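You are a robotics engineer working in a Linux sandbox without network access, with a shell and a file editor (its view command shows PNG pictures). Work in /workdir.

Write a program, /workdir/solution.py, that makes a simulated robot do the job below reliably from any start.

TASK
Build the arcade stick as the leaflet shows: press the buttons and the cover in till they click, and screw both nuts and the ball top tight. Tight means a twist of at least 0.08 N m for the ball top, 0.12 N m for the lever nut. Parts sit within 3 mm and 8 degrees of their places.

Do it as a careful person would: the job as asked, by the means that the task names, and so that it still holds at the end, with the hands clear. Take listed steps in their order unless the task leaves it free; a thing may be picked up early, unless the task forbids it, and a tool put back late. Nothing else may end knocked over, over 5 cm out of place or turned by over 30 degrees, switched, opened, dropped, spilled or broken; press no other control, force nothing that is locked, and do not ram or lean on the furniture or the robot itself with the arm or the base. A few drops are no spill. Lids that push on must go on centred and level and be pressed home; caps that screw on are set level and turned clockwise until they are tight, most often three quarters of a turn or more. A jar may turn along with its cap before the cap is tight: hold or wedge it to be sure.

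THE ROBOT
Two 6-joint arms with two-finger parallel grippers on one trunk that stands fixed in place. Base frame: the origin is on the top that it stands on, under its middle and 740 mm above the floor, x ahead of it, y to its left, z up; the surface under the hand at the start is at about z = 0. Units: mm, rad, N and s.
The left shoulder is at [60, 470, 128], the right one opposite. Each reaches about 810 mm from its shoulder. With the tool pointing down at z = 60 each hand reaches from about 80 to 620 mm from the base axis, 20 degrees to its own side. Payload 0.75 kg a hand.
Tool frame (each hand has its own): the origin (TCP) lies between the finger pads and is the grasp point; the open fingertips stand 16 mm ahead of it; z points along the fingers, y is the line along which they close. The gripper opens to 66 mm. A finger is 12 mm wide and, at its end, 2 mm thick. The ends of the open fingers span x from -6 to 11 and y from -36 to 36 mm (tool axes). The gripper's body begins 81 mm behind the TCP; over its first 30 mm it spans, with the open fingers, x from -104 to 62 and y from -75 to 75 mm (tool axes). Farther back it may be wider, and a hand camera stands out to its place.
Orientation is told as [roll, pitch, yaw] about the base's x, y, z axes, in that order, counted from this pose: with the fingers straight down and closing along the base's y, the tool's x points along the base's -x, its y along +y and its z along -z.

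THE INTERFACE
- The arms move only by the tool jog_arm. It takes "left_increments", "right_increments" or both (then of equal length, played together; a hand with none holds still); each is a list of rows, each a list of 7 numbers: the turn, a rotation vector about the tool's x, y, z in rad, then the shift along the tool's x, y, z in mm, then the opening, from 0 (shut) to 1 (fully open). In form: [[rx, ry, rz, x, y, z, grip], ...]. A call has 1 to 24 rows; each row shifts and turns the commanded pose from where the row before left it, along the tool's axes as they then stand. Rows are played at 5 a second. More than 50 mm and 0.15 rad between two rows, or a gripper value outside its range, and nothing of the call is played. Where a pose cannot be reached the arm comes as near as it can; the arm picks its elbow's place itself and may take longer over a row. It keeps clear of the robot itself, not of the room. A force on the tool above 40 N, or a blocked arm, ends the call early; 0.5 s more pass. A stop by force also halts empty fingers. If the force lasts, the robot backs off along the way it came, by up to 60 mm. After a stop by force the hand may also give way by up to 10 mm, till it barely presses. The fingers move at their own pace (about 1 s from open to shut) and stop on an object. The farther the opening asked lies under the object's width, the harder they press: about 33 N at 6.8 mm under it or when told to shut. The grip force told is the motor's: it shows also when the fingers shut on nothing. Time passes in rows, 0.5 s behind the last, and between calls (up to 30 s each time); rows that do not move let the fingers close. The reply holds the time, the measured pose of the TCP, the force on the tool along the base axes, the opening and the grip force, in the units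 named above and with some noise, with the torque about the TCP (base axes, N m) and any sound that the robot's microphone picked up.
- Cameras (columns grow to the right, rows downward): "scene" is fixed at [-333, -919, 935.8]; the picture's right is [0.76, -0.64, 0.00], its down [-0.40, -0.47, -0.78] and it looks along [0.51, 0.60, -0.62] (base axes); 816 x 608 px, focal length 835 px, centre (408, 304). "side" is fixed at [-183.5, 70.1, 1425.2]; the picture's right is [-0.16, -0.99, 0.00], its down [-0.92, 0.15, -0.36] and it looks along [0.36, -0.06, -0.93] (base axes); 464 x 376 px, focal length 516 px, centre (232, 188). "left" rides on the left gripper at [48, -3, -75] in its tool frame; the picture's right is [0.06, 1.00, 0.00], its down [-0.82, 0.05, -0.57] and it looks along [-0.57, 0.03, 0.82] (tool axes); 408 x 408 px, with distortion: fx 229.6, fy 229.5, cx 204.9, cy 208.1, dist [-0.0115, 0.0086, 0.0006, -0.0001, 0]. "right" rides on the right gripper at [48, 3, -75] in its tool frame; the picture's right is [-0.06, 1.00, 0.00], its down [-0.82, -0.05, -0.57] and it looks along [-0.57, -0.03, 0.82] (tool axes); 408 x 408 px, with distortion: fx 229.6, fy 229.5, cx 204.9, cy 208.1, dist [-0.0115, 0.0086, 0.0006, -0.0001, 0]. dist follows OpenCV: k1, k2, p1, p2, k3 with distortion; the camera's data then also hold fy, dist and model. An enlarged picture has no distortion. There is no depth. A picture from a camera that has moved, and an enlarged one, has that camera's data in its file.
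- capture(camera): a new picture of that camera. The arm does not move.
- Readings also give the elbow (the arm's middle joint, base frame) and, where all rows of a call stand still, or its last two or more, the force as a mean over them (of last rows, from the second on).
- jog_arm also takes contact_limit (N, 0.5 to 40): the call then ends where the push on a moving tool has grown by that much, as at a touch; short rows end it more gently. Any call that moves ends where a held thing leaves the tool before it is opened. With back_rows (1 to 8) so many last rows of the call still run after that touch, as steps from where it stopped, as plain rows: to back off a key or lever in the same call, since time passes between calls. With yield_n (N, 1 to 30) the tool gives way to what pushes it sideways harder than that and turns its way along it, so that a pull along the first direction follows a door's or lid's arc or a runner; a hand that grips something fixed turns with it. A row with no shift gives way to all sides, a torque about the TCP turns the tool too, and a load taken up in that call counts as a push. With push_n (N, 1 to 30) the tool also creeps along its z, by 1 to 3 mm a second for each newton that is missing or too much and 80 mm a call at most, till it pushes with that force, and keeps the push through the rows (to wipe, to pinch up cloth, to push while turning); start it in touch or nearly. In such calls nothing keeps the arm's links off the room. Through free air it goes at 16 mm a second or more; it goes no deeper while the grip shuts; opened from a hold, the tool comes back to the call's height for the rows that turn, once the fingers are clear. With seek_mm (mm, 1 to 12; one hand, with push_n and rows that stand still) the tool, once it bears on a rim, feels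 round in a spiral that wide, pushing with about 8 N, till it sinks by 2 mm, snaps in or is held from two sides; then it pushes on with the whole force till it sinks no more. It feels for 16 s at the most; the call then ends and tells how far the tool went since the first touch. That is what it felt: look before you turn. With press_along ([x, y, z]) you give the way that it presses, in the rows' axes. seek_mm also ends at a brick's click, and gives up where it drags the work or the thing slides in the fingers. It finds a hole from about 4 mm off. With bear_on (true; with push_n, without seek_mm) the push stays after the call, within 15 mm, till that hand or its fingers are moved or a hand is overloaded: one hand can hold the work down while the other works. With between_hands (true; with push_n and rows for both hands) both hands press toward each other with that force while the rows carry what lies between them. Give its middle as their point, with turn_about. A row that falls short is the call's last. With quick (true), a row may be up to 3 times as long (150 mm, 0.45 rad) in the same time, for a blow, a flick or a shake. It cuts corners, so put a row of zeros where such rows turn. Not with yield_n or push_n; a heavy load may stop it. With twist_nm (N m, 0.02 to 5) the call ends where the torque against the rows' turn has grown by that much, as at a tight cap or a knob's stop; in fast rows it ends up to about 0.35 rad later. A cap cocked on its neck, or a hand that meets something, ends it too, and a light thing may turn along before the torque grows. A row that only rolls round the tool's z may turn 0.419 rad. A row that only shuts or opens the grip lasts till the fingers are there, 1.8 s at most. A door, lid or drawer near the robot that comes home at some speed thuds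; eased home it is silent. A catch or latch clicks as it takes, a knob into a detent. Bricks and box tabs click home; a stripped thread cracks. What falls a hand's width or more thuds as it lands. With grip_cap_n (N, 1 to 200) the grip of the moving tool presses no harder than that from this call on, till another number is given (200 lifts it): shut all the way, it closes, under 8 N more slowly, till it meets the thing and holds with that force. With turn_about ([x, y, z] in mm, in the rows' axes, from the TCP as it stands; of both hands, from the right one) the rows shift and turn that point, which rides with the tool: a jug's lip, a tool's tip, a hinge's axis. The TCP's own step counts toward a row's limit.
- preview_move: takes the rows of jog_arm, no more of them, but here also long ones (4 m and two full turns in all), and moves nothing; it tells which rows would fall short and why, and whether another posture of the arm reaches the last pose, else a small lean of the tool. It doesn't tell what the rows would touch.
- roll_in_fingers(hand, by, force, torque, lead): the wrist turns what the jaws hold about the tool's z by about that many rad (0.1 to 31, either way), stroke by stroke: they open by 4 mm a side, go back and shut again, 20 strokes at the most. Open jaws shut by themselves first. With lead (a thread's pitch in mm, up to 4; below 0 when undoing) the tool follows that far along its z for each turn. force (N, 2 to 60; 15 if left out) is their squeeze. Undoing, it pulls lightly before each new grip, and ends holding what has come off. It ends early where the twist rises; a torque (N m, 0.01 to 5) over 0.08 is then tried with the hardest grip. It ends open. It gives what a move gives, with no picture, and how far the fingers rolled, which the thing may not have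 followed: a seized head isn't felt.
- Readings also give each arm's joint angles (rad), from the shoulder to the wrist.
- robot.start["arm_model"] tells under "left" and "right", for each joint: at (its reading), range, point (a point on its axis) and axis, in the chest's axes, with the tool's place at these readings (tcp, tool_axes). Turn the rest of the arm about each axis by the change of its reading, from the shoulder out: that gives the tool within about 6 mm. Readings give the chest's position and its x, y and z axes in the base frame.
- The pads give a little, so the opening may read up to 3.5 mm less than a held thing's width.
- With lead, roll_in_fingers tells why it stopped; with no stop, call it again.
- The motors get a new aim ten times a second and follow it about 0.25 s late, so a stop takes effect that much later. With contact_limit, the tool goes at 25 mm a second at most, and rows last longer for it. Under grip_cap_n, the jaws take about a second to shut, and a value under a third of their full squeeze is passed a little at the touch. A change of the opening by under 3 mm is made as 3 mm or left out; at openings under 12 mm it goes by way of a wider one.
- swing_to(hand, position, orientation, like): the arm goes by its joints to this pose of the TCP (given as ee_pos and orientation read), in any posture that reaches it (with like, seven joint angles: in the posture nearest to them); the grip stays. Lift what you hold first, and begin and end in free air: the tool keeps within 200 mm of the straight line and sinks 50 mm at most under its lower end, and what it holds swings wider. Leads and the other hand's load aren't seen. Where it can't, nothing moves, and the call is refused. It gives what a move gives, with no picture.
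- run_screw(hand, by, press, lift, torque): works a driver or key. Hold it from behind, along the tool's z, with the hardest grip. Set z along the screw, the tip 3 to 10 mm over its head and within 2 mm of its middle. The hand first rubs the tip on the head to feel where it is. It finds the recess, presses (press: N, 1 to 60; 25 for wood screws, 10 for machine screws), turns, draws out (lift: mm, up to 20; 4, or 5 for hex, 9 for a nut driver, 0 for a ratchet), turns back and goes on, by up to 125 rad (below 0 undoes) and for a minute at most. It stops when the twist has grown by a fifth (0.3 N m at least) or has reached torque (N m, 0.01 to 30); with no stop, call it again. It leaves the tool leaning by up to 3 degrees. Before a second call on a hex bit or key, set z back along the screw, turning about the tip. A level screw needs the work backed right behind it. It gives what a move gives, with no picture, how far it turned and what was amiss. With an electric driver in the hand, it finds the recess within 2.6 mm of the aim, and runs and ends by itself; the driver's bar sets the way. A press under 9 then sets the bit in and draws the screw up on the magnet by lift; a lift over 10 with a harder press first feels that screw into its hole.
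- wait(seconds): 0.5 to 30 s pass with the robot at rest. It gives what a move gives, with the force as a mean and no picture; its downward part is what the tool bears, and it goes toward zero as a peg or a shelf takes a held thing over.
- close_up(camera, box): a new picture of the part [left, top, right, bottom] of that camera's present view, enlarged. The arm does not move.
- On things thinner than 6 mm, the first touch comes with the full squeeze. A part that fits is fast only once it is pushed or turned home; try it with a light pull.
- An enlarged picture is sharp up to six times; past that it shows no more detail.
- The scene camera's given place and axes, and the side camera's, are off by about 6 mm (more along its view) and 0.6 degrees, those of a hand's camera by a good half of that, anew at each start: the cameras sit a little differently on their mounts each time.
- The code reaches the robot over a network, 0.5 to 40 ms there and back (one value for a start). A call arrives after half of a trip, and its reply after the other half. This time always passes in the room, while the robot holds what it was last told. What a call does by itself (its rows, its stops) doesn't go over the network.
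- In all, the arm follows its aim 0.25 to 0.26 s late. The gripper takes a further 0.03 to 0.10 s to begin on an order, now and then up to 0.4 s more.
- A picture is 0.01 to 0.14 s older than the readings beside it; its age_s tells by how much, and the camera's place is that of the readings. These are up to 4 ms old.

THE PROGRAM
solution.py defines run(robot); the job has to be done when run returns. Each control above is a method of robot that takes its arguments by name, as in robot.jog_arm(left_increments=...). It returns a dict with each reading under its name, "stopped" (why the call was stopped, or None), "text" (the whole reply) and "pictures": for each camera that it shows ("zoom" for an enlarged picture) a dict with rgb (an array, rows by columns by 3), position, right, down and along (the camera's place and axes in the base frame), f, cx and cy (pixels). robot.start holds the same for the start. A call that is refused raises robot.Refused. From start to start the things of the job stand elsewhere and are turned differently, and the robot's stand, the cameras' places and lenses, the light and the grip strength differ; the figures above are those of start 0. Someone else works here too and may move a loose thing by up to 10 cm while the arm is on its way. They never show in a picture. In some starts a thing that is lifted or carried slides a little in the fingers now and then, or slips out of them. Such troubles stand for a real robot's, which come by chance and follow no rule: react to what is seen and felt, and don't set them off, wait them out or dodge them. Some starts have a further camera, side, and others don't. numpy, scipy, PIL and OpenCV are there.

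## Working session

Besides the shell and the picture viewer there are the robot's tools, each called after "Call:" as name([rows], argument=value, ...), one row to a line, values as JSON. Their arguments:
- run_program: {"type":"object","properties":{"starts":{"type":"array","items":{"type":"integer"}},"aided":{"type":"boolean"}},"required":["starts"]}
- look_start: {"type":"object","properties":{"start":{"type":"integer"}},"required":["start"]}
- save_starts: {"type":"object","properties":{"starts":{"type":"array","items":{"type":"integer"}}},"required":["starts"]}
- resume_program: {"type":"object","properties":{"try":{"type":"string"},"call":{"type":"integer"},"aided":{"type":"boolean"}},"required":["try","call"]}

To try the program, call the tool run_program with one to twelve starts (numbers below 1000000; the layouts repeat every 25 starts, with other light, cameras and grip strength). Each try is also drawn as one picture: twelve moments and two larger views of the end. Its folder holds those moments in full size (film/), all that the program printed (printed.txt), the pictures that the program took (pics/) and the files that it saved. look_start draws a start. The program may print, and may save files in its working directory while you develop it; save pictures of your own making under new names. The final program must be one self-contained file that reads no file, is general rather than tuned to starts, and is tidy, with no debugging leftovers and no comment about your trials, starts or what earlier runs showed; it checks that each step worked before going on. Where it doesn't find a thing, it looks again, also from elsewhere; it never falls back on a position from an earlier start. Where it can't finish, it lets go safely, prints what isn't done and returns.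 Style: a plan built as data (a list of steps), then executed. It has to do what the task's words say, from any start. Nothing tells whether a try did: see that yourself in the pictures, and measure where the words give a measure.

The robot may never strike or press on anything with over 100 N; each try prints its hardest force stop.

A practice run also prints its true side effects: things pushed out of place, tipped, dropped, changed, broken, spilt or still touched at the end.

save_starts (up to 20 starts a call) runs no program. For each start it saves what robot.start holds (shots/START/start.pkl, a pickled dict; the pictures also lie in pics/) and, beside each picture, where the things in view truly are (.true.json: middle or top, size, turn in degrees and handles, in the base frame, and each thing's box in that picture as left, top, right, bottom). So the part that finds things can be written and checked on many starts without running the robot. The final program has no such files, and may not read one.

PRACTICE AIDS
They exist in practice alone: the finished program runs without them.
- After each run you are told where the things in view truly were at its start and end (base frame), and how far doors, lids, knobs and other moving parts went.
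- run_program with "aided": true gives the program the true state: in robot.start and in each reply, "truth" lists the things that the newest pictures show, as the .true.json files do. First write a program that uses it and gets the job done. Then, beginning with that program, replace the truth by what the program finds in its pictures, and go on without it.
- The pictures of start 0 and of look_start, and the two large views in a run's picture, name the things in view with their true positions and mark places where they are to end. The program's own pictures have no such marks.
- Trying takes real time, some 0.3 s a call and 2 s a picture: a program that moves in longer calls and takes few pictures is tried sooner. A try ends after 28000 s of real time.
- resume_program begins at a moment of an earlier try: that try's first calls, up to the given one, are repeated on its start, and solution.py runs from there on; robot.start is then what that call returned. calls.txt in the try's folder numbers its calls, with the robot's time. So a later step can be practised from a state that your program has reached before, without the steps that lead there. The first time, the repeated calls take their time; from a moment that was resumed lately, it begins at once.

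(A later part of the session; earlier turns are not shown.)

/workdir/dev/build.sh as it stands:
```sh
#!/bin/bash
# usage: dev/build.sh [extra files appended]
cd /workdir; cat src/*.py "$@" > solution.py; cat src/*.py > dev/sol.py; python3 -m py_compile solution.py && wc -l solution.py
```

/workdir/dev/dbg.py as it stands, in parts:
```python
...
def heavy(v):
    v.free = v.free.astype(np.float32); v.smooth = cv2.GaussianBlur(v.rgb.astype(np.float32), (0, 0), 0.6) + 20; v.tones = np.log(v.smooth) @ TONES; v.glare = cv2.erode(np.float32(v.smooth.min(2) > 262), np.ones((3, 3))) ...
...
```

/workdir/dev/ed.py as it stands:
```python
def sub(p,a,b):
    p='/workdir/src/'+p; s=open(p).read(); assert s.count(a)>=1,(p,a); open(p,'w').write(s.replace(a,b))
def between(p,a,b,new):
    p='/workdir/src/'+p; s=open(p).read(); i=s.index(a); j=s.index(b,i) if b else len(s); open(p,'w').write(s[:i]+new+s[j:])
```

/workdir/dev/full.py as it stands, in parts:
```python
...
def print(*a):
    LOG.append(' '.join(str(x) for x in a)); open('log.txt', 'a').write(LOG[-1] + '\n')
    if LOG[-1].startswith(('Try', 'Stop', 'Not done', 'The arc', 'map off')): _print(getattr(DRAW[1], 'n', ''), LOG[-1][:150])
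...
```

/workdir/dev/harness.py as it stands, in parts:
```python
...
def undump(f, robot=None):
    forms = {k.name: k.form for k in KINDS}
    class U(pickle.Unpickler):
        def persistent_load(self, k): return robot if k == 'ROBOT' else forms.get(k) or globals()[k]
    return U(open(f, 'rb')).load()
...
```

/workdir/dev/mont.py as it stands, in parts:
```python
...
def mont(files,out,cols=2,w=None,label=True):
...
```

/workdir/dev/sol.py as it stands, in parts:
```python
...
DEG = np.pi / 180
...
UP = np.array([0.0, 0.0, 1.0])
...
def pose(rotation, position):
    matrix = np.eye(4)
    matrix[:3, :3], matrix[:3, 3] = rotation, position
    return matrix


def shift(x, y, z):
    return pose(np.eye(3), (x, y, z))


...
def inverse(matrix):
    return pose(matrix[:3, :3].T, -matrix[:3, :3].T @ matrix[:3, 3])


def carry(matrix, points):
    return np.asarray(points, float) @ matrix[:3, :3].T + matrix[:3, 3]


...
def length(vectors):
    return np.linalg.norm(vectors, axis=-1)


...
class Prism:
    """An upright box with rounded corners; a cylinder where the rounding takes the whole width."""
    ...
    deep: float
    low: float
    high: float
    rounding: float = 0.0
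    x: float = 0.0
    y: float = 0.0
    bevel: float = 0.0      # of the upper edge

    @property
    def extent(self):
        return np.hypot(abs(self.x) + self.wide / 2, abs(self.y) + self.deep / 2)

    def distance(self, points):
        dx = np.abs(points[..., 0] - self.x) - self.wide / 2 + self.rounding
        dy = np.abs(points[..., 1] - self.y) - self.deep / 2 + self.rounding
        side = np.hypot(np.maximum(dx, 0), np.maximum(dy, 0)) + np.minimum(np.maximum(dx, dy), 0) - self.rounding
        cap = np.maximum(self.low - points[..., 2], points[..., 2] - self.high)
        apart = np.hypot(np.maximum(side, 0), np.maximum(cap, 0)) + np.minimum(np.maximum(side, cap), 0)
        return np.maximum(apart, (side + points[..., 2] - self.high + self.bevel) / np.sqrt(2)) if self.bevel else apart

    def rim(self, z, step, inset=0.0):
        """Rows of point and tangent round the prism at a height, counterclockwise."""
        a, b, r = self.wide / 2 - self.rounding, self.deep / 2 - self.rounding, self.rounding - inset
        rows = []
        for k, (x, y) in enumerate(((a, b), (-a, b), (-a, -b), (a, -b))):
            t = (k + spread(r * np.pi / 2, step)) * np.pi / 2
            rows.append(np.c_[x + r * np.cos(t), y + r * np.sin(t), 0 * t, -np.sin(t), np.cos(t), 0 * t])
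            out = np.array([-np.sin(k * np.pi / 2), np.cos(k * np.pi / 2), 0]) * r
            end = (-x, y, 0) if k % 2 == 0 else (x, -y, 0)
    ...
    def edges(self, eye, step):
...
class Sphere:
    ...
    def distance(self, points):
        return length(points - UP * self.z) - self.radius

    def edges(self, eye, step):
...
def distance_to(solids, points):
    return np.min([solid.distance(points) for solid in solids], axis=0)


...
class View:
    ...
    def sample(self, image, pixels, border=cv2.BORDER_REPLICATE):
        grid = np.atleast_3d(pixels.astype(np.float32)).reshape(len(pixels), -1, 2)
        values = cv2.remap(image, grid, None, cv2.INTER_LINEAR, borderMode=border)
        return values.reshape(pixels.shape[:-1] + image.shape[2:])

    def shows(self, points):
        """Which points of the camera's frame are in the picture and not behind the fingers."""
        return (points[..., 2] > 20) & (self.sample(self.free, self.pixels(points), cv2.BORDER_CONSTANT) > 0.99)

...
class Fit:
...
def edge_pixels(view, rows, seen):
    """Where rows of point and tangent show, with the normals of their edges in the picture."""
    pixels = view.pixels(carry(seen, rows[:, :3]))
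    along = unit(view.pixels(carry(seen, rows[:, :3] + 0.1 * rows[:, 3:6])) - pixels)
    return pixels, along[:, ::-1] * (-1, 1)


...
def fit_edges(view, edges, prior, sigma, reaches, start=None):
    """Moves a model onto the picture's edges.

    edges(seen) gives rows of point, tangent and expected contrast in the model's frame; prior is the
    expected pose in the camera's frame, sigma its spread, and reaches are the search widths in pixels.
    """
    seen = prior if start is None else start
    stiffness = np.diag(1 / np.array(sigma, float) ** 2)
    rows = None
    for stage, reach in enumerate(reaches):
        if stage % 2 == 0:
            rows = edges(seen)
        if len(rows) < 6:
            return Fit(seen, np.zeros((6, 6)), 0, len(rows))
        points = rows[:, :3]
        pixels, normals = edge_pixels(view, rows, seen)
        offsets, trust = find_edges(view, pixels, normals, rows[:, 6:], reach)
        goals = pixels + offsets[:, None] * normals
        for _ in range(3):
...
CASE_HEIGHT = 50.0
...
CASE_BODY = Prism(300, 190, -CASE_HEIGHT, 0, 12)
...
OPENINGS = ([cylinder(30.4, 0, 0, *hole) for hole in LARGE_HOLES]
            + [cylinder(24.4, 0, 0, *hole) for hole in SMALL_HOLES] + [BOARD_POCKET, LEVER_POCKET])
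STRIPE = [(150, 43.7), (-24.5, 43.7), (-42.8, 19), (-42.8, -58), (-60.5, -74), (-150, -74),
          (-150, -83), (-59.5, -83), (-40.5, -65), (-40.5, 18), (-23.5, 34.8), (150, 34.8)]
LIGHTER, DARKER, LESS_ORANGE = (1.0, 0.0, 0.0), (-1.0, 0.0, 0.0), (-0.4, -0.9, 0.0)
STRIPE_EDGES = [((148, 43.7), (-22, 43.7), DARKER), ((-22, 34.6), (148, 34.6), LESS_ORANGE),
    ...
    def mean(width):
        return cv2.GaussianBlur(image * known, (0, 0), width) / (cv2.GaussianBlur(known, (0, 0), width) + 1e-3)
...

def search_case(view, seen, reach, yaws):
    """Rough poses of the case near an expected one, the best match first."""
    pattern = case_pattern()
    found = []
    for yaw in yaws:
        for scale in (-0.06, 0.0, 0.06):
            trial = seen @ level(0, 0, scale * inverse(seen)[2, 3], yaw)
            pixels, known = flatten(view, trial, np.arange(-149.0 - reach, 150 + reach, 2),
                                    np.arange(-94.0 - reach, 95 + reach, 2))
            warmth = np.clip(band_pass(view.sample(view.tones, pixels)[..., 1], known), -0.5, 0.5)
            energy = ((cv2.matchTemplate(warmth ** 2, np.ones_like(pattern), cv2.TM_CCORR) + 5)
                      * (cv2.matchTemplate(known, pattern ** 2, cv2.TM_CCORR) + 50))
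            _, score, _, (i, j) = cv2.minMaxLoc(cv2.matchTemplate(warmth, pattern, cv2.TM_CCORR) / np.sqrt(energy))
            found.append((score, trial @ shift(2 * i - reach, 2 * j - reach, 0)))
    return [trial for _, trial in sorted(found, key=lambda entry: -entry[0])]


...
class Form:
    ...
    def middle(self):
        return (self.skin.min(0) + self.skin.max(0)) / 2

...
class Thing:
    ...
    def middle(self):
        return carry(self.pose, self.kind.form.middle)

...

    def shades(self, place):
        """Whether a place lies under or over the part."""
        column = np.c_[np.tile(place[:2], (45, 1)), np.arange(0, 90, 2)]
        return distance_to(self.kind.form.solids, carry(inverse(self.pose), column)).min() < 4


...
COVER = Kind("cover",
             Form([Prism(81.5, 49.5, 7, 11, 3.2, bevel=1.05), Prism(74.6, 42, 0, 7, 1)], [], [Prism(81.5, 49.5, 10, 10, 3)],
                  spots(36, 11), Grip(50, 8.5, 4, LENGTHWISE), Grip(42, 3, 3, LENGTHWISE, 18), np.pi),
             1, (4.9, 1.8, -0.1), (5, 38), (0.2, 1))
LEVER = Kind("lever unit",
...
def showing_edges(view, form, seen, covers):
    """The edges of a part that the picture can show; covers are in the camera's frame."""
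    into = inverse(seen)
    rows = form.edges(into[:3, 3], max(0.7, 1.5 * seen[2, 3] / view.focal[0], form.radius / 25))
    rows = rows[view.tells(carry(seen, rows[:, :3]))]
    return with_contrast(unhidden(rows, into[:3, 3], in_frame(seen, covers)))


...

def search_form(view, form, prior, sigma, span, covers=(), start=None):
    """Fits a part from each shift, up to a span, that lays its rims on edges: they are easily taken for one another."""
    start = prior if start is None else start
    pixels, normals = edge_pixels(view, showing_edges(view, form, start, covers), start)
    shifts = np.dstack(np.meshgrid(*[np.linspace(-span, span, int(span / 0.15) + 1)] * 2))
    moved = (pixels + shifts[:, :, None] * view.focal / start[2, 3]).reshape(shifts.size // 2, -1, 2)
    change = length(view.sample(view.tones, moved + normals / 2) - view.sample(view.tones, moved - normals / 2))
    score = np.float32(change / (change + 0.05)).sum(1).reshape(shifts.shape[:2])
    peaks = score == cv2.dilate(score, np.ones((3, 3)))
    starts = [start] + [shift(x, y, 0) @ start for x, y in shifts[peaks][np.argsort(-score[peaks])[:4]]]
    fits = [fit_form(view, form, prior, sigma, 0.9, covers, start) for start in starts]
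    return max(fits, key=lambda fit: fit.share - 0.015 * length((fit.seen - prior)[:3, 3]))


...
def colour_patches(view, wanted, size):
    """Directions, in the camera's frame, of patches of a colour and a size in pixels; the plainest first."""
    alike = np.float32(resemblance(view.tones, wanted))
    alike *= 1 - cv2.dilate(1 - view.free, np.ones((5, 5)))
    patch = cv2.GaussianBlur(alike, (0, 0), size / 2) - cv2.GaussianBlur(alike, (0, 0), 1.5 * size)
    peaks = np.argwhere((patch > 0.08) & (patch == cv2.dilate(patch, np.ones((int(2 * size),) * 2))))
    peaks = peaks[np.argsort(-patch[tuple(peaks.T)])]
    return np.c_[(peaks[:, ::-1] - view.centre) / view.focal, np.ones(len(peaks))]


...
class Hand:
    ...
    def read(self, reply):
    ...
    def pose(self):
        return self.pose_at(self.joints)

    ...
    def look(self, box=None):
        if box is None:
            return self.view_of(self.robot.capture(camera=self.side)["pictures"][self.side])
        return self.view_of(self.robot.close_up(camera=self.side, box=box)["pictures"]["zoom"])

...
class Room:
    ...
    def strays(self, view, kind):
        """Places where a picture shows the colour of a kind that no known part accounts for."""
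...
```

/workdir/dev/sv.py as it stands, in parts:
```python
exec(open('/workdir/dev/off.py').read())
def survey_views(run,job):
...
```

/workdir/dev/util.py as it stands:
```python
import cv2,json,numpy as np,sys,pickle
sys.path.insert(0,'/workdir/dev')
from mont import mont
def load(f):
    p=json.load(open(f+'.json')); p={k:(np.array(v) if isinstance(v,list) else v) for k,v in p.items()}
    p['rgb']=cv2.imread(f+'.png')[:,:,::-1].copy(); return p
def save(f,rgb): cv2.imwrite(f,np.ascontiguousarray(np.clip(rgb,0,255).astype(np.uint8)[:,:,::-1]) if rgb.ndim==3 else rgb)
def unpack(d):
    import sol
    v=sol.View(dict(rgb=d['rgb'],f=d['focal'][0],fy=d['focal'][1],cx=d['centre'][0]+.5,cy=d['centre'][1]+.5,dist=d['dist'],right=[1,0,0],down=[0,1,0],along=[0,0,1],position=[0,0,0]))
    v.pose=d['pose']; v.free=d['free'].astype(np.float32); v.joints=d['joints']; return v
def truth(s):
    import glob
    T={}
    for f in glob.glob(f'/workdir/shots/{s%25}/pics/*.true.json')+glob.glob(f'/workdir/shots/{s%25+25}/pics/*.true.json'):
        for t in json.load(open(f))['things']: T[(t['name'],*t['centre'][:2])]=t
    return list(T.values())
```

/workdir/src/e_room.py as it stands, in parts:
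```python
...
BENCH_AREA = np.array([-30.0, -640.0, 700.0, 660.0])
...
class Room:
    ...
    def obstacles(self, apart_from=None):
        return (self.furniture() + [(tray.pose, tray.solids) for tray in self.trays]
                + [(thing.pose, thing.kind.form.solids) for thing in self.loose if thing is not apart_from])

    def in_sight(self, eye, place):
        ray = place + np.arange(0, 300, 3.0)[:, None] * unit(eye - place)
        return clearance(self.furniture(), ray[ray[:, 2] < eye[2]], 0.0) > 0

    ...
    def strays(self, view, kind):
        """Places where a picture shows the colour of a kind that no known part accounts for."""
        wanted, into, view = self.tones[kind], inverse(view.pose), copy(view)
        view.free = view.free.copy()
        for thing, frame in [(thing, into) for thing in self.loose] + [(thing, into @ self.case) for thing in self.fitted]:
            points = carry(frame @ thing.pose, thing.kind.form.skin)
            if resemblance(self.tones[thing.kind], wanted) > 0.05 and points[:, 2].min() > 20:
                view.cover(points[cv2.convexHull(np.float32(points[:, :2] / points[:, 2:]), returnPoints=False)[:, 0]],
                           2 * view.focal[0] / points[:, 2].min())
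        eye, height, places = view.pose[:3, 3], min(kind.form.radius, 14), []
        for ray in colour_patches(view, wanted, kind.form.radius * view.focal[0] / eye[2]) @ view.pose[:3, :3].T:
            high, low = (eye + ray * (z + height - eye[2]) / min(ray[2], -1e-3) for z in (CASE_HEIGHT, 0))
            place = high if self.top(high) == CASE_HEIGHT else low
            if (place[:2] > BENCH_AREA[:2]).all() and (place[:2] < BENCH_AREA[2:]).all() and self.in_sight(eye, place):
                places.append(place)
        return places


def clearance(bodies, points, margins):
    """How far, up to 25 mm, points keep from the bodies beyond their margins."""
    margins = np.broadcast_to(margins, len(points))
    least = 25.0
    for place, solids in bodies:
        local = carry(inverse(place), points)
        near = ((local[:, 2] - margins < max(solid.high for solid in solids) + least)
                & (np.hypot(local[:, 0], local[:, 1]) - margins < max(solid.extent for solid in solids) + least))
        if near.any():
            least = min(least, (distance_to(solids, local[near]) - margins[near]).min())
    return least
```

View /workdir/v/a.png

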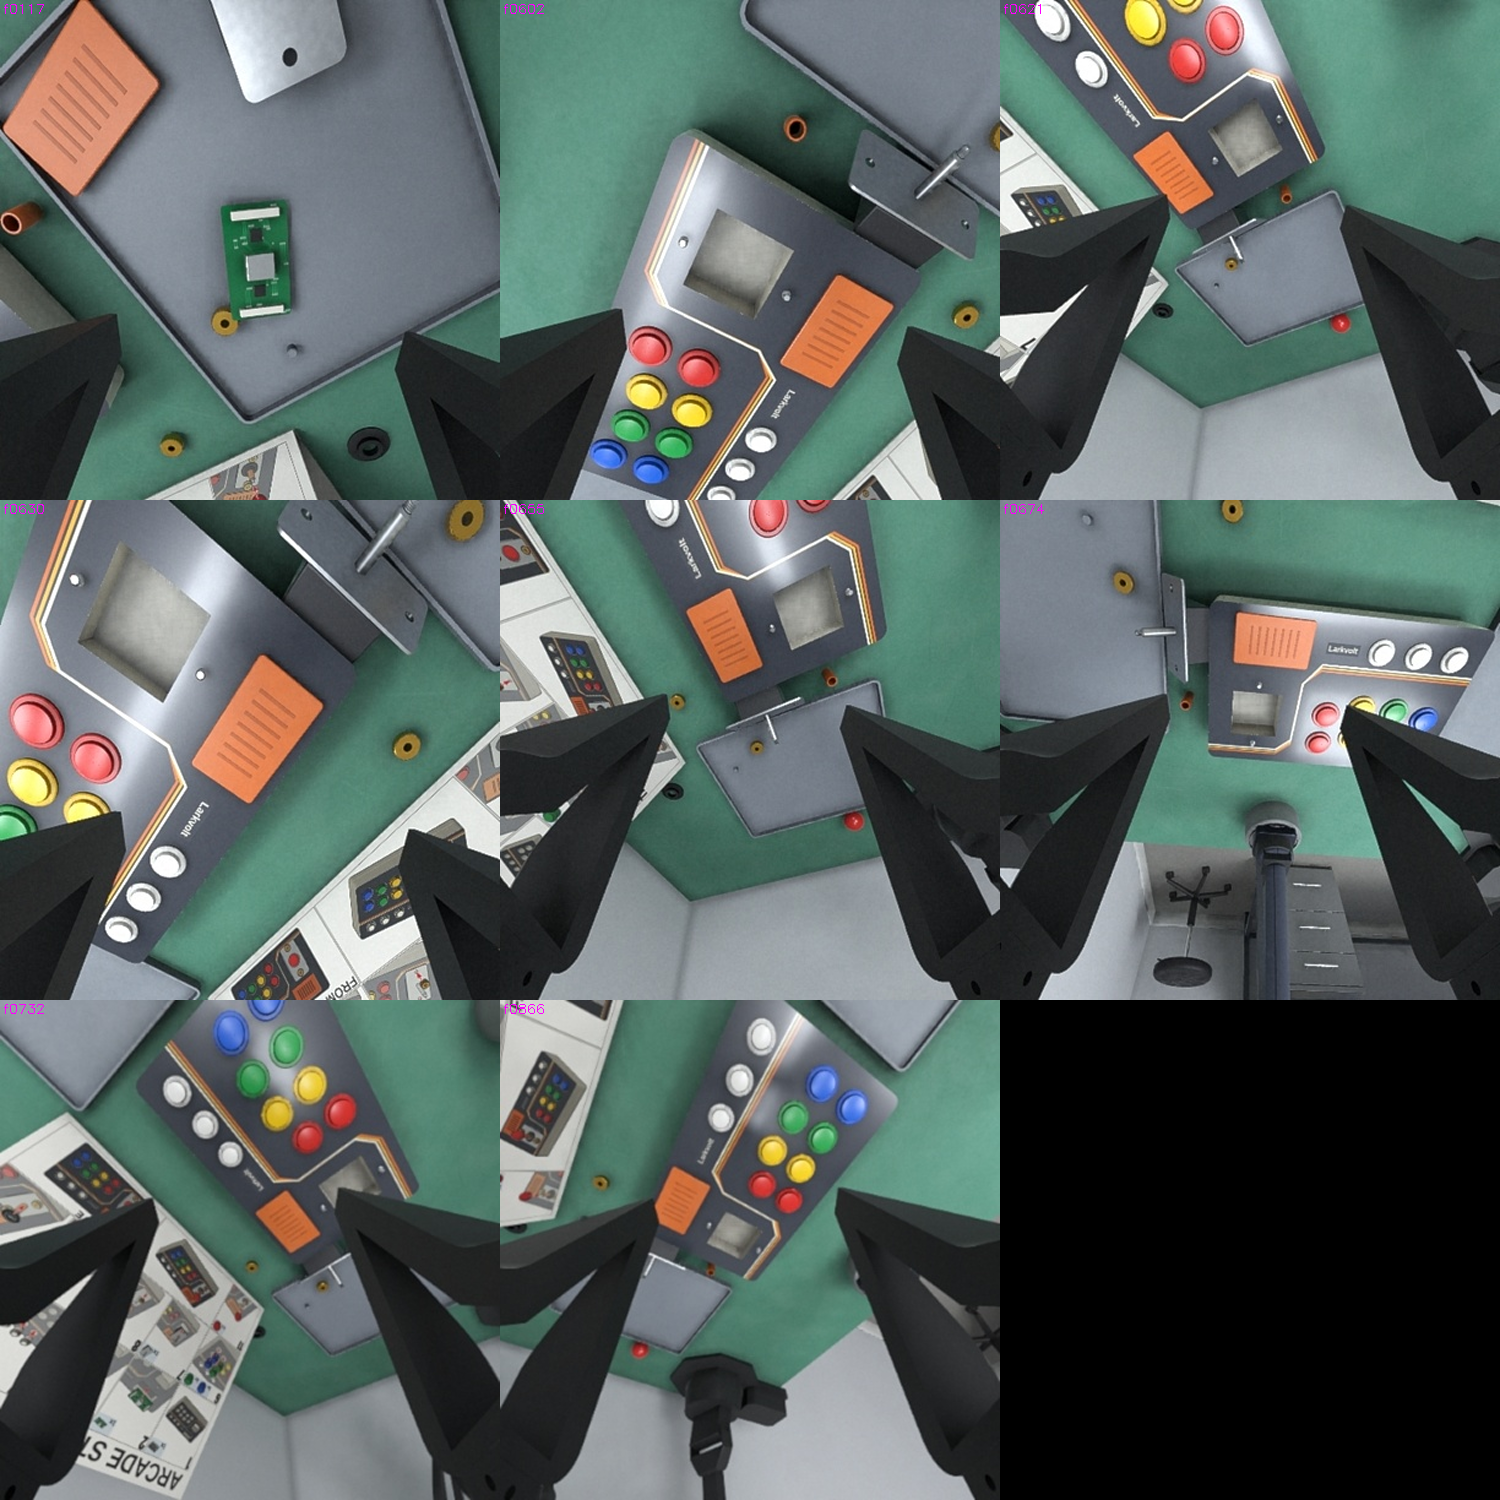

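```bash
cd /workdir; cat > dev/e10.py <<'EOF'
exec(open('/workdir/dev/ed.py').read())
B,C,D,E,F,G,H,I=[f'/workdir/src/{n}.py' for n in 'b_vision c_parts d_hand e_room f_bench g_skills h_fit i_job'.split()]
sub(B,'''        grid = np.atleast_3d(pixels''','''        if not pixels.size:
            return np.zeros(pixels.shape[:-1] + image.shape[2:], np.float32)
        grid = np.atleast_3d(pixels''')
sub(B,'''    def shows(self, points):''','''    def rays(self, pixels):
        """Roughly the directions in the room in which pixels look."""
        return np.c_[(pixels - self.centre) / self.focal, np.ones(len(pixels))] @ self.pose[:3, :3].T

    def shows(self, points):''')
sub(B,'''    edges(seen) gives rows of point, tangent and expected contrast in the model's frame; prior is the
    expected pose in the camera's frame, sigma its spread, and reaches are the search widths in pixels.
    """
    seen = prior if start is None else start
    stiffness = np.diag(1 / np.array(sigma, float) ** 2)
''','''    edges(seen) gives rows of point, tangent and expected contrast in the model's frame; prior is the
    expected pose in the camera's frame, and reaches are the search widths in pixels.  sigma is the
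    prior's spread along the model's axes, or a matrix whose columns are the ways in which it may move.
    """
    seen = prior if start is None else start
    ways = np.diag(sigma) if np.ndim(sigma) == 1 else sigma
    stiffness = np.linalg.inv(ways @ ways.T)
''')
sub(B,'''LIGHTER, DARKER, LESS_ORANGE''','''LABEL = Prism(44, 16, 0, 0, 0.01, -3.5, 62.5)
LIGHTER, DARKER, LESS_ORANGE''')
sub(B,'''def search_case(view''','''def plain_top(points):
    """Which points of the case's top lie well away from its outline, its openings and its print."""
    apart = [-cv2.pointPolygonTest(np.float32(STRIPE), (x, y), True) for x, y, _ in points]
    return np.min([apart, distance_to(OPENINGS + [LABEL], points), -CASE_BODY.distance(points - UP * 25)], axis=0) > 5


def search_case(view''')
sub(C,'''Prism(74.6, 42, 0, 7, 1)], [], [Prism(81.5, 49.5, 10, 10, 3)],
''','''Prism(74.6, 42, 0, 7, 1)],
                  [Prism(2.2, 27.9, 11.3, 11.3, 0.01, 7.95 * k) for k in range(-3, 4)], [Prism(81.5, 49.5, 10, 10, 3)],
''')
sub(C,'''    def shades(self, place):''','''    @property
    def pads(self):
        """The frame of the fingers' pads on a held part."""
        return inverse(self.pose) @ shift(*self.grip.pads)

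    def play(self, pitch):
        """The ways in which a held part may move: it slides between the pads, and turns about the line through them."""
        axes, place = self.pads[:3, :3], self.pads[:3, 3]
        turns = axes * (0.1 * DEG, pitch, 0.1 * DEG)
        spin = np.eye(6)[5] * 3 * DEG * bool(self.kind.form.symmetry)
        return np.c_[np.block([[axes * (4, 0.05, 4), np.cross(place, turns.T).T], [0 * axes, turns]]), spin]

    def shades(self, place):''')
sub(C,'''    """Fits a part from each shift, up to a span, that lays its rims on edges: they are easily taken for one another."""
    start = prior if start is None else start
    pixels, normals = edge_pixels(view, showing_edges(view, form, start, covers), start)
    shifts = np.dstack(np.meshgrid(*[np.linspace(-span, span, int(span / 0.15) + 1)] * 2))
''','''    """Fits a part from each shift that lays its rims on edges: they are easily taken for one another.

    spans are the greatest shifts along the picture's two axes, in mm.
    """
    pixels, normals = edge_pixels(view, showing_edges(view, form, prior, covers), prior)
    shifts = np.dstack(np.meshgrid(*[np.linspace(-span, span, int(span / 0.15) + 1) for span in spans]))
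''')
sub(C,'def search_form(view, form, prior, sigma, span, covers=(), start=None):','def search_form(view, form, prior, sigma, spans, covers=()):')
sub(C,'view.focal / start[2, 3]).reshape','view.focal / prior[2, 3]).reshape')
sub(C,'starts = [start] + [shift(x, y, 0) @ start for','starts = [prior] + [shift(x, y, 0) @ prior for')
sub(C,'''    """Directions, in the camera's frame, of patches of a colour and a size in pixels; the plainest first."""''','''    """The middles of patches of a colour and a size, in pixels; the plainest first."""''')
sub(C,'''    peaks = peaks[np.argsort(-patch[tuple(peaks.T)])]
    return np.c_[(peaks[:, ::-1] - view.centre) / view.focal, np.ones(len(peaks))]
''','''    return peaks[np.argsort(-patch[tuple(peaks.T)]), ::-1]


def edge_spots(view, step):
    """Pixels of a coarse grid that lie on sharp edges."""
    slopes = np.dstack([cv2.Sobel(view.tones, cv2.CV_32F, k, 1 - k, scale=1 / 8) for k in (1, 0)])
    sharp = cv2.dilate(np.uint8(length(slopes) > 0.085), np.ones((step, step))) * cv2.erode(view.free, np.ones((15, 15)))
    return step * np.argwhere(sharp[::step, ::step])[:, ::-1]
''')
between(E,'''        eye, height, places = view.pose''','''def clearance(''','''        eye = view.pose[:3, 3]
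        rays = view.rays(colour_patches(view, wanted, kind.form.radius * view.focal[0] / eye[2]))
        return [place for place in self.landing(eye, rays, min(kind.form.radius, 14)) if self.in_sight(eye, place)]

    def landing(self, eye, rays, height):
        """Where rays come to a height over the case or the bench; those that miss the bench are left out."""
        high, low = (eye + rays * (z + height - eye[2]) / np.minimum(rays[:, 2:], -1e-3) for z in (CASE_HEIGHT, 0))
        places = np.where(CASE_BODY.distance(carry(inverse(self.case), high - UP * (height + 25)))[:, None] < 0, high, low)
        return places[((places[:, :2] > BENCH_AREA[:2]) & (places[:, :2] < BENCH_AREA[2:])).all(1)]

    def clutter(self, view, form):
        """Places where a picture shows edges on what should be bare mat, tray or case; the largest heaps first."""
        eye = view.pose[:3, 3]
        points = self.landing(eye, view.rays(edge_spots(view, len(view.rgb) // 100)), 0)
        on_case = points[:, 2] > CASE_HEIGHT / 2
        points = np.r_[points[~on_case], points[on_case][plain_top(carry(inverse(self.case), points[on_case]))]]
        points = points[length(points - eye) < 1.5 * eye[2]]
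        upward = (eye - points) / (eye - points)[:, 2:]
        sights = points[:, None] + np.r_[7:80:4, 80:eye[2] - CASE_HEIGHT:15][:, None] * upward[:, None]
        bare = np.ones(len(points), bool)
        for place, solids in self.obstacles():
            bare[bare] = distance_to(solids, carry(inverse(place), sights[bare])).min(1) > 6.5
        points, places = (points + upward * form.middle[2])[bare], []
        while len(points) > 5:
            near = length(points[:, None] - points) < form.extent + 5
            heap = near[near.sum(1).argmax()]
            places += [points[heap].mean(0)] * bool(heap.sum() > 5)
            points = points[~heap]
        return places


''')
EOF
cat dev/ed.py; python3 dev/e10.py; sed -n '/def strays/,/^def clearance/p' src/e_room.py | head -30
```

```text
def sub(p,a,b):
    p='/workdir/src/'+p; s=open(p).read(); assert s.count(a)>=1,(p,a); open(p,'w').write(s.replace(a,b))
def between(p,a,b,new):
    p='/workdir/src/'+p; s=open(p).read(); i=s.index(a); j=s.index(b,i) if b else len(s); open(p,'w').write(s[:i]+new+s[j:])
    def strays(self, view, kind):
        """Places where a picture shows the colour of a kind that no known part accounts for."""
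        wanted, into, view = self.tones[kind], inverse(view.pose), copy(view)
        view.free = view.free.copy()
        for thing, frame in [(thing, into) for thing in self.loose] + [(thing, into @ self.case) for thing in self.fitted]:
            points = carry(frame @ thing.pose, thing.kind.form.skin)
            if resemblance(self.tones[thing.kind], wanted) > 0.05 and points[:, 2].min() > 20:
                view.cover(points[cv2.convexHull(np.float32(points[:, :2] / points[:, 2:]), returnPoints=False)[:, 0]],
                           2 * view.focal[0] / points[:, 2].min())
        eye, height, places = view.pose[:3, 3], min(kind.form.radius, 14), []
        for ray in colour_patches(view, wanted, kind.form.radius * view.focal[0] / eye[2]) @ view.pose[:3, :3].T:
            high, low = (eye + ray * (z + height - eye[2]) / min(ray[2], -1e-3) for z in (CASE_HEIGHT, 0))
            place = high if self.top(high) == CASE_HEIGHT else low
            if (place[:2] > BENCH_AREA[:2]).all() and (place[:2] < BENCH_AREA[2:]).all() and self.in_sight(eye, place):
                places.append(place)
        return places


def clearance(bodies, points, margins):Traceback (most recent call last):
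  File "/workdir/dev/e10.py", line 3, in <module>
    sub(B,'''        grid = np.atleast_3d(pixels''','''        if not pixels.size:
    ~~~^^^^^^^^^^^^^^^^^^^^^^^^^^^^^^^^^^^^^^^^^^^^^^^^^^^^^^^^^^^^^^^^^^^^^^^^^^^
                return np.zeros(pixels.shape[:-1] + image.shape[2:], np.float32)
                ^^^^^^^^^^^^^^^^^^^^^^^^^^^^^^^^^^^^^^^^^^^^^^^^^^^^^^^^^^^^^^^^
            grid = np.atleast_3d(pixels''')
            ^^^^^^^^^^^^^^^^^^^^^^^^^^^^^^^
  File "<string>", line 2, in sub
FileNotFoundError: [Errno 2] No such file or directory: '/workdir/src//workdir/src/b_vision.py'
```

```bash
cd /workdir; sed -i "s#f'/workdir/src/{n}.py'#f'{n}.py'#" dev/e10.py; python3 dev/e10.py; dev/build.sh
cat > dev/z4.py <<'EOF'
exec(open('/workdir/dev/off.py').read()); exec(open('/workdir/dev/dbg.py').read())
ims=[]
for f in sys.argv[1:]:
    views,kind,near,room=undump(f); v=heavy(views[0]); w=room.tones[kind]; t=time.time()
    im=v.rgb[:,:,::-1].copy(); k0=len(im)/408
    S=room.strays(v,kind)[:2]; K=room.clutter(v,kind.form); print(f[5:],kind.name,im.shape[0],near.round(),'col',np.round(S).tolist(),'edge',np.round(K).tolist(),round(time.time()-t,1))
    for L,c in ((S,(255,255,0)),(K,(255,0,255)),([near],(0,0,0))):
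      for k,p in enumerate(L):
        q=tuple(int(x) for x in v.pixels(carry(inverse(v.pose),p))); cv2.circle(im,q,int((14 if L is S else 18)*k0),c,int(2*k0)); cv2.putText(im,str(k),(q[0]+int(18*k0),q[1]),0,.6*k0,c,int(2*k0))
    im=cv2.resize(im,(400,400),interpolation=cv2.INTER_AREA); cv2.putText(im,f[14:-4]+' '+kind.name,(4,14),0,.5,(0,255,255),1)
    ims+=[im]
mont(ims,'/workdir/v/a.png',5)
EOF
python3 dev/z4.py runs/041_start121/fu_{602,621,630,655,674}.pkl runs/040_start10{0,1,2}/fu_*.pkl runs/040_start104/fu_{96,153,205}.pkl runs/040_start107/fu*.pkl
```

```text
2507 solution.py
041_start121/fu_602.pkl lever unit 408 [245.  79.  50.] col [[223.0, 81.0, 64.0], [222.0, 216.0, 14.0]] edge [[327.0, 155.0, 34.0], [229.0, 184.0, 34.0], [263.0, 1.0, 84.0], [302.0, 97.0, 84.0], [271.0, -85.0, 84.0]] 0.2
041_start121/fu_621.pkl lever unit 408 [245.  79.  50.] col [[270.0, 266.0, 14.0], [237.0, 55.0, 64.0]] edge [[331.0, 170.0, 34.0], [279.0, -8.0, 84.0], [426.0, 213.0, 34.0], [442.0, -32.0, 34.0], [295.0, 77.0, 84.0], [191.0, 81.0, 84.0]] 0.1
041_start121/fu_630.pkl lever unit 408 [336.  43.  50.] col [[391.0, -263.0, 14.0], [407.0, 207.0, 14.0]] edge [[327.0, 151.0, 34.0], [409.0, -165.0, 34.0], [456.0, 100.0, 34.0]] 0.1
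041_start121/fu_655.pkl lever unit 408 [336.  43.  50.] col [[322.0, 280.0, 14.0], [244.0, 39.0, 64.0]] edge [[327.0, 166.0, 34.0], [298.0, 67.0, 84.0], [449.0, -50.0, 34.0], [434.0, 197.0, 34.0], [501.0, 232.0, 34.0]] 0.1
041_start121/fu_674.pkl lever unit 408 [336.  43.  50.] col [[262.0, 31.0, 64.0], [280.0, 234.0, 14.0]] edge [[325.0, 153.0, 34.0], [335.0, -77.0, 67.0], [225.0, 16.0, 84.0], [371.0, 5.0, 38.0], [404.0, 230.0, 34.0], [84.0, 9.0, 34.0]] 0.1
040_start100/fu_99.pkl encoder board 408 [458. 186.   0.] col [[434.0, 187.0, 14.0], [466.0, 307.0, 14.0]] edge [[438.0, 189.0, 8.0], [402.0, 231.0, 8.0]] 0.1
040_start101/fu_140.pkl cover 408 [277. 151.   0.] col [[279.0, 230.0, 14.0]] edge [[284.0, 232.0, 6.0], [258.0, 165.0, 6.0], [408.0, 239.0, 6.0], [469.0, 64.0, 6.0], [338.0, 155.0, 6.0]] 0.1
040_start101/fu_197.pkl white button 408 [ 289. -201.    0.] col [[223.0, -267.0, 14.0], [472.0, -165.0, 14.0]] edge [[229.0, -263.0, 14.0], [460.0, -162.0, 14.0], [460.0, -121.0, 14.0]] 0.1
040_start101/fu_215.pkl white button 408 [ 230. -262.    4.] col [[301.0, -266.0, 14.0], [475.0, -180.0, 14.0]] edge [[297.0, -260.0, 14.0], [306.0, 3.0, 64.0], [289.0, -91.0, 64.0], [315.0, -284.0, 14.0], [459.0, -109.0, 14.0], [458.0, -171.0, 14.0], [327.0, -88.0, 64.0]] 0.1
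040_start101/fu_266.pkl red button 408 [ 270. -242.    4.] col [[237.0, -216.0, 14.0]] edge [[235.0, -229.0, 14.0], [191.0, -311.0, 14.0], [459.0, -198.0, 14.0], [399.0, -108.0, 14.0]] 0.1
040_start101/fu_330.pkl blue button 408 [ 362. -277.    4.] col [] edge [[342.0, -233.0, 14.0], [353.0, -394.0, 14.0], [388.0, -373.0, 14.0]] 0.1
040_start101/fu_332.pkl blue button 408 [ 362. -277.    4.] col [] edge [[335.0, -237.0, 14.0], [205.0, -152.0, 64.0], [344.0, -181.0, 14.0], [211.0, -61.0, 64.0], [299.0, -156.0, 64.0], [392.0, -367.0, 14.0], [288.0, -182.0, 14.0], [242.0, -182.0, 14.0], [208.0, -108.0, 64.0]] 0.1
040_start101/fu_335.pkl blue button 408 [ 362. -277.    4.] col [] edge [[354.0, -226.0, 14.0], [385.0, -367.0, 14.0], [346.0, -287.0, 14.0], [187.0, -318.0, 14.0], [281.0, -401.0, 14.0], [326.0, -401.0, 14.0]] 0.1
040_start101/fu_96.pkl encoder board 408 [307. 200.   4.] col [[309.0, 206.0, 14.0]] edge [[315.0, 210.0, 8.0], [270.0, 148.0, 8.0], [451.0, 155.0, 8.0], [201.0, 151.0, 8.0], [406.0, 244.0, 8.0], [338.0, 142.0, 8.0], [467.0, 80.0, 8.0], [251.0, 297.0, 8.0]] 0.2
040_start102/fu_97.pkl encoder board 408 [513. 323.   0.] col [[498.0, 318.0, 14.0], [617.0, 345.0, 14.0]] edge [[513.0, 313.0, 8.0], [679.0, 376.0, 8.0], [386.0, 284.0, 8.0], [680.0, 289.0, 8.0]] 0.1
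040_start104/fu_96.pkl encoder board 408 [308. 171.   0.] col [[302.0, 179.0, 14.0]] edge [[306.0, 179.0, 8.0], [404.0, 242.0, 8.0], [406.0, -30.0, 8.0], [299.0, 143.0, 8.0]] 0.1
040_start104/fu_153.pkl encoder board 408 [266. -15.  50.] col [] edge [[409.0, -199.0, 8.0], [247.0, 21.0, 58.0], [401.0, -41.0, 8.0], [288.0, -50.0, 58.0], [333.0, 215.0, 8.0], [435.0, 168.0, 8.0], [331.0, -187.0, 8.0], [460.0, -132.0, 8.0], [462.0, 21.0, 8.0], [403.0, -250.0, 8.0], [325.0, 110.0, 58.0], [324.0, -111.0, 58.0], [454.0, 226.0, 8.0]] 0.1
040_start104/fu_205.pkl encoder board 408 [266. -15.  50.] col [] edge [[232.0, 7.0, 58.0], [288.0, 209.0, 8.0], [296.0, -66.0, 58.0], [392.0, -61.0, 8.0], [463.0, -25.0, 8.0], [24.0, 105.0, 8.0], [292.0, 12.0, 58.0], [293.0, 106.0, 58.0], [463.0, 86.0, 8.0], [188.0, 52.0, 58.0], [296.0, -136.0, 58.0], [203.0, -43.0, 58.0]] 0.1
040_start107/fu_147.pkl cover 408 [251. 202.   4.] col [[234.0, 271.0, 14.0]] edge [[236.0, 260.0, 6.0], [261.0, 47.0, 56.0], [436.0, 120.0, 6.0]] 0.1
040_start107/fu_96.pkl encoder board 408 [315. 189.   4.] col [[323.0, 194.0, 14.0]] edge [[325.0, 196.0, 8.0], [484.0, 144.0, 8.0], [416.0, 237.0, 8.0]] 0.1
```

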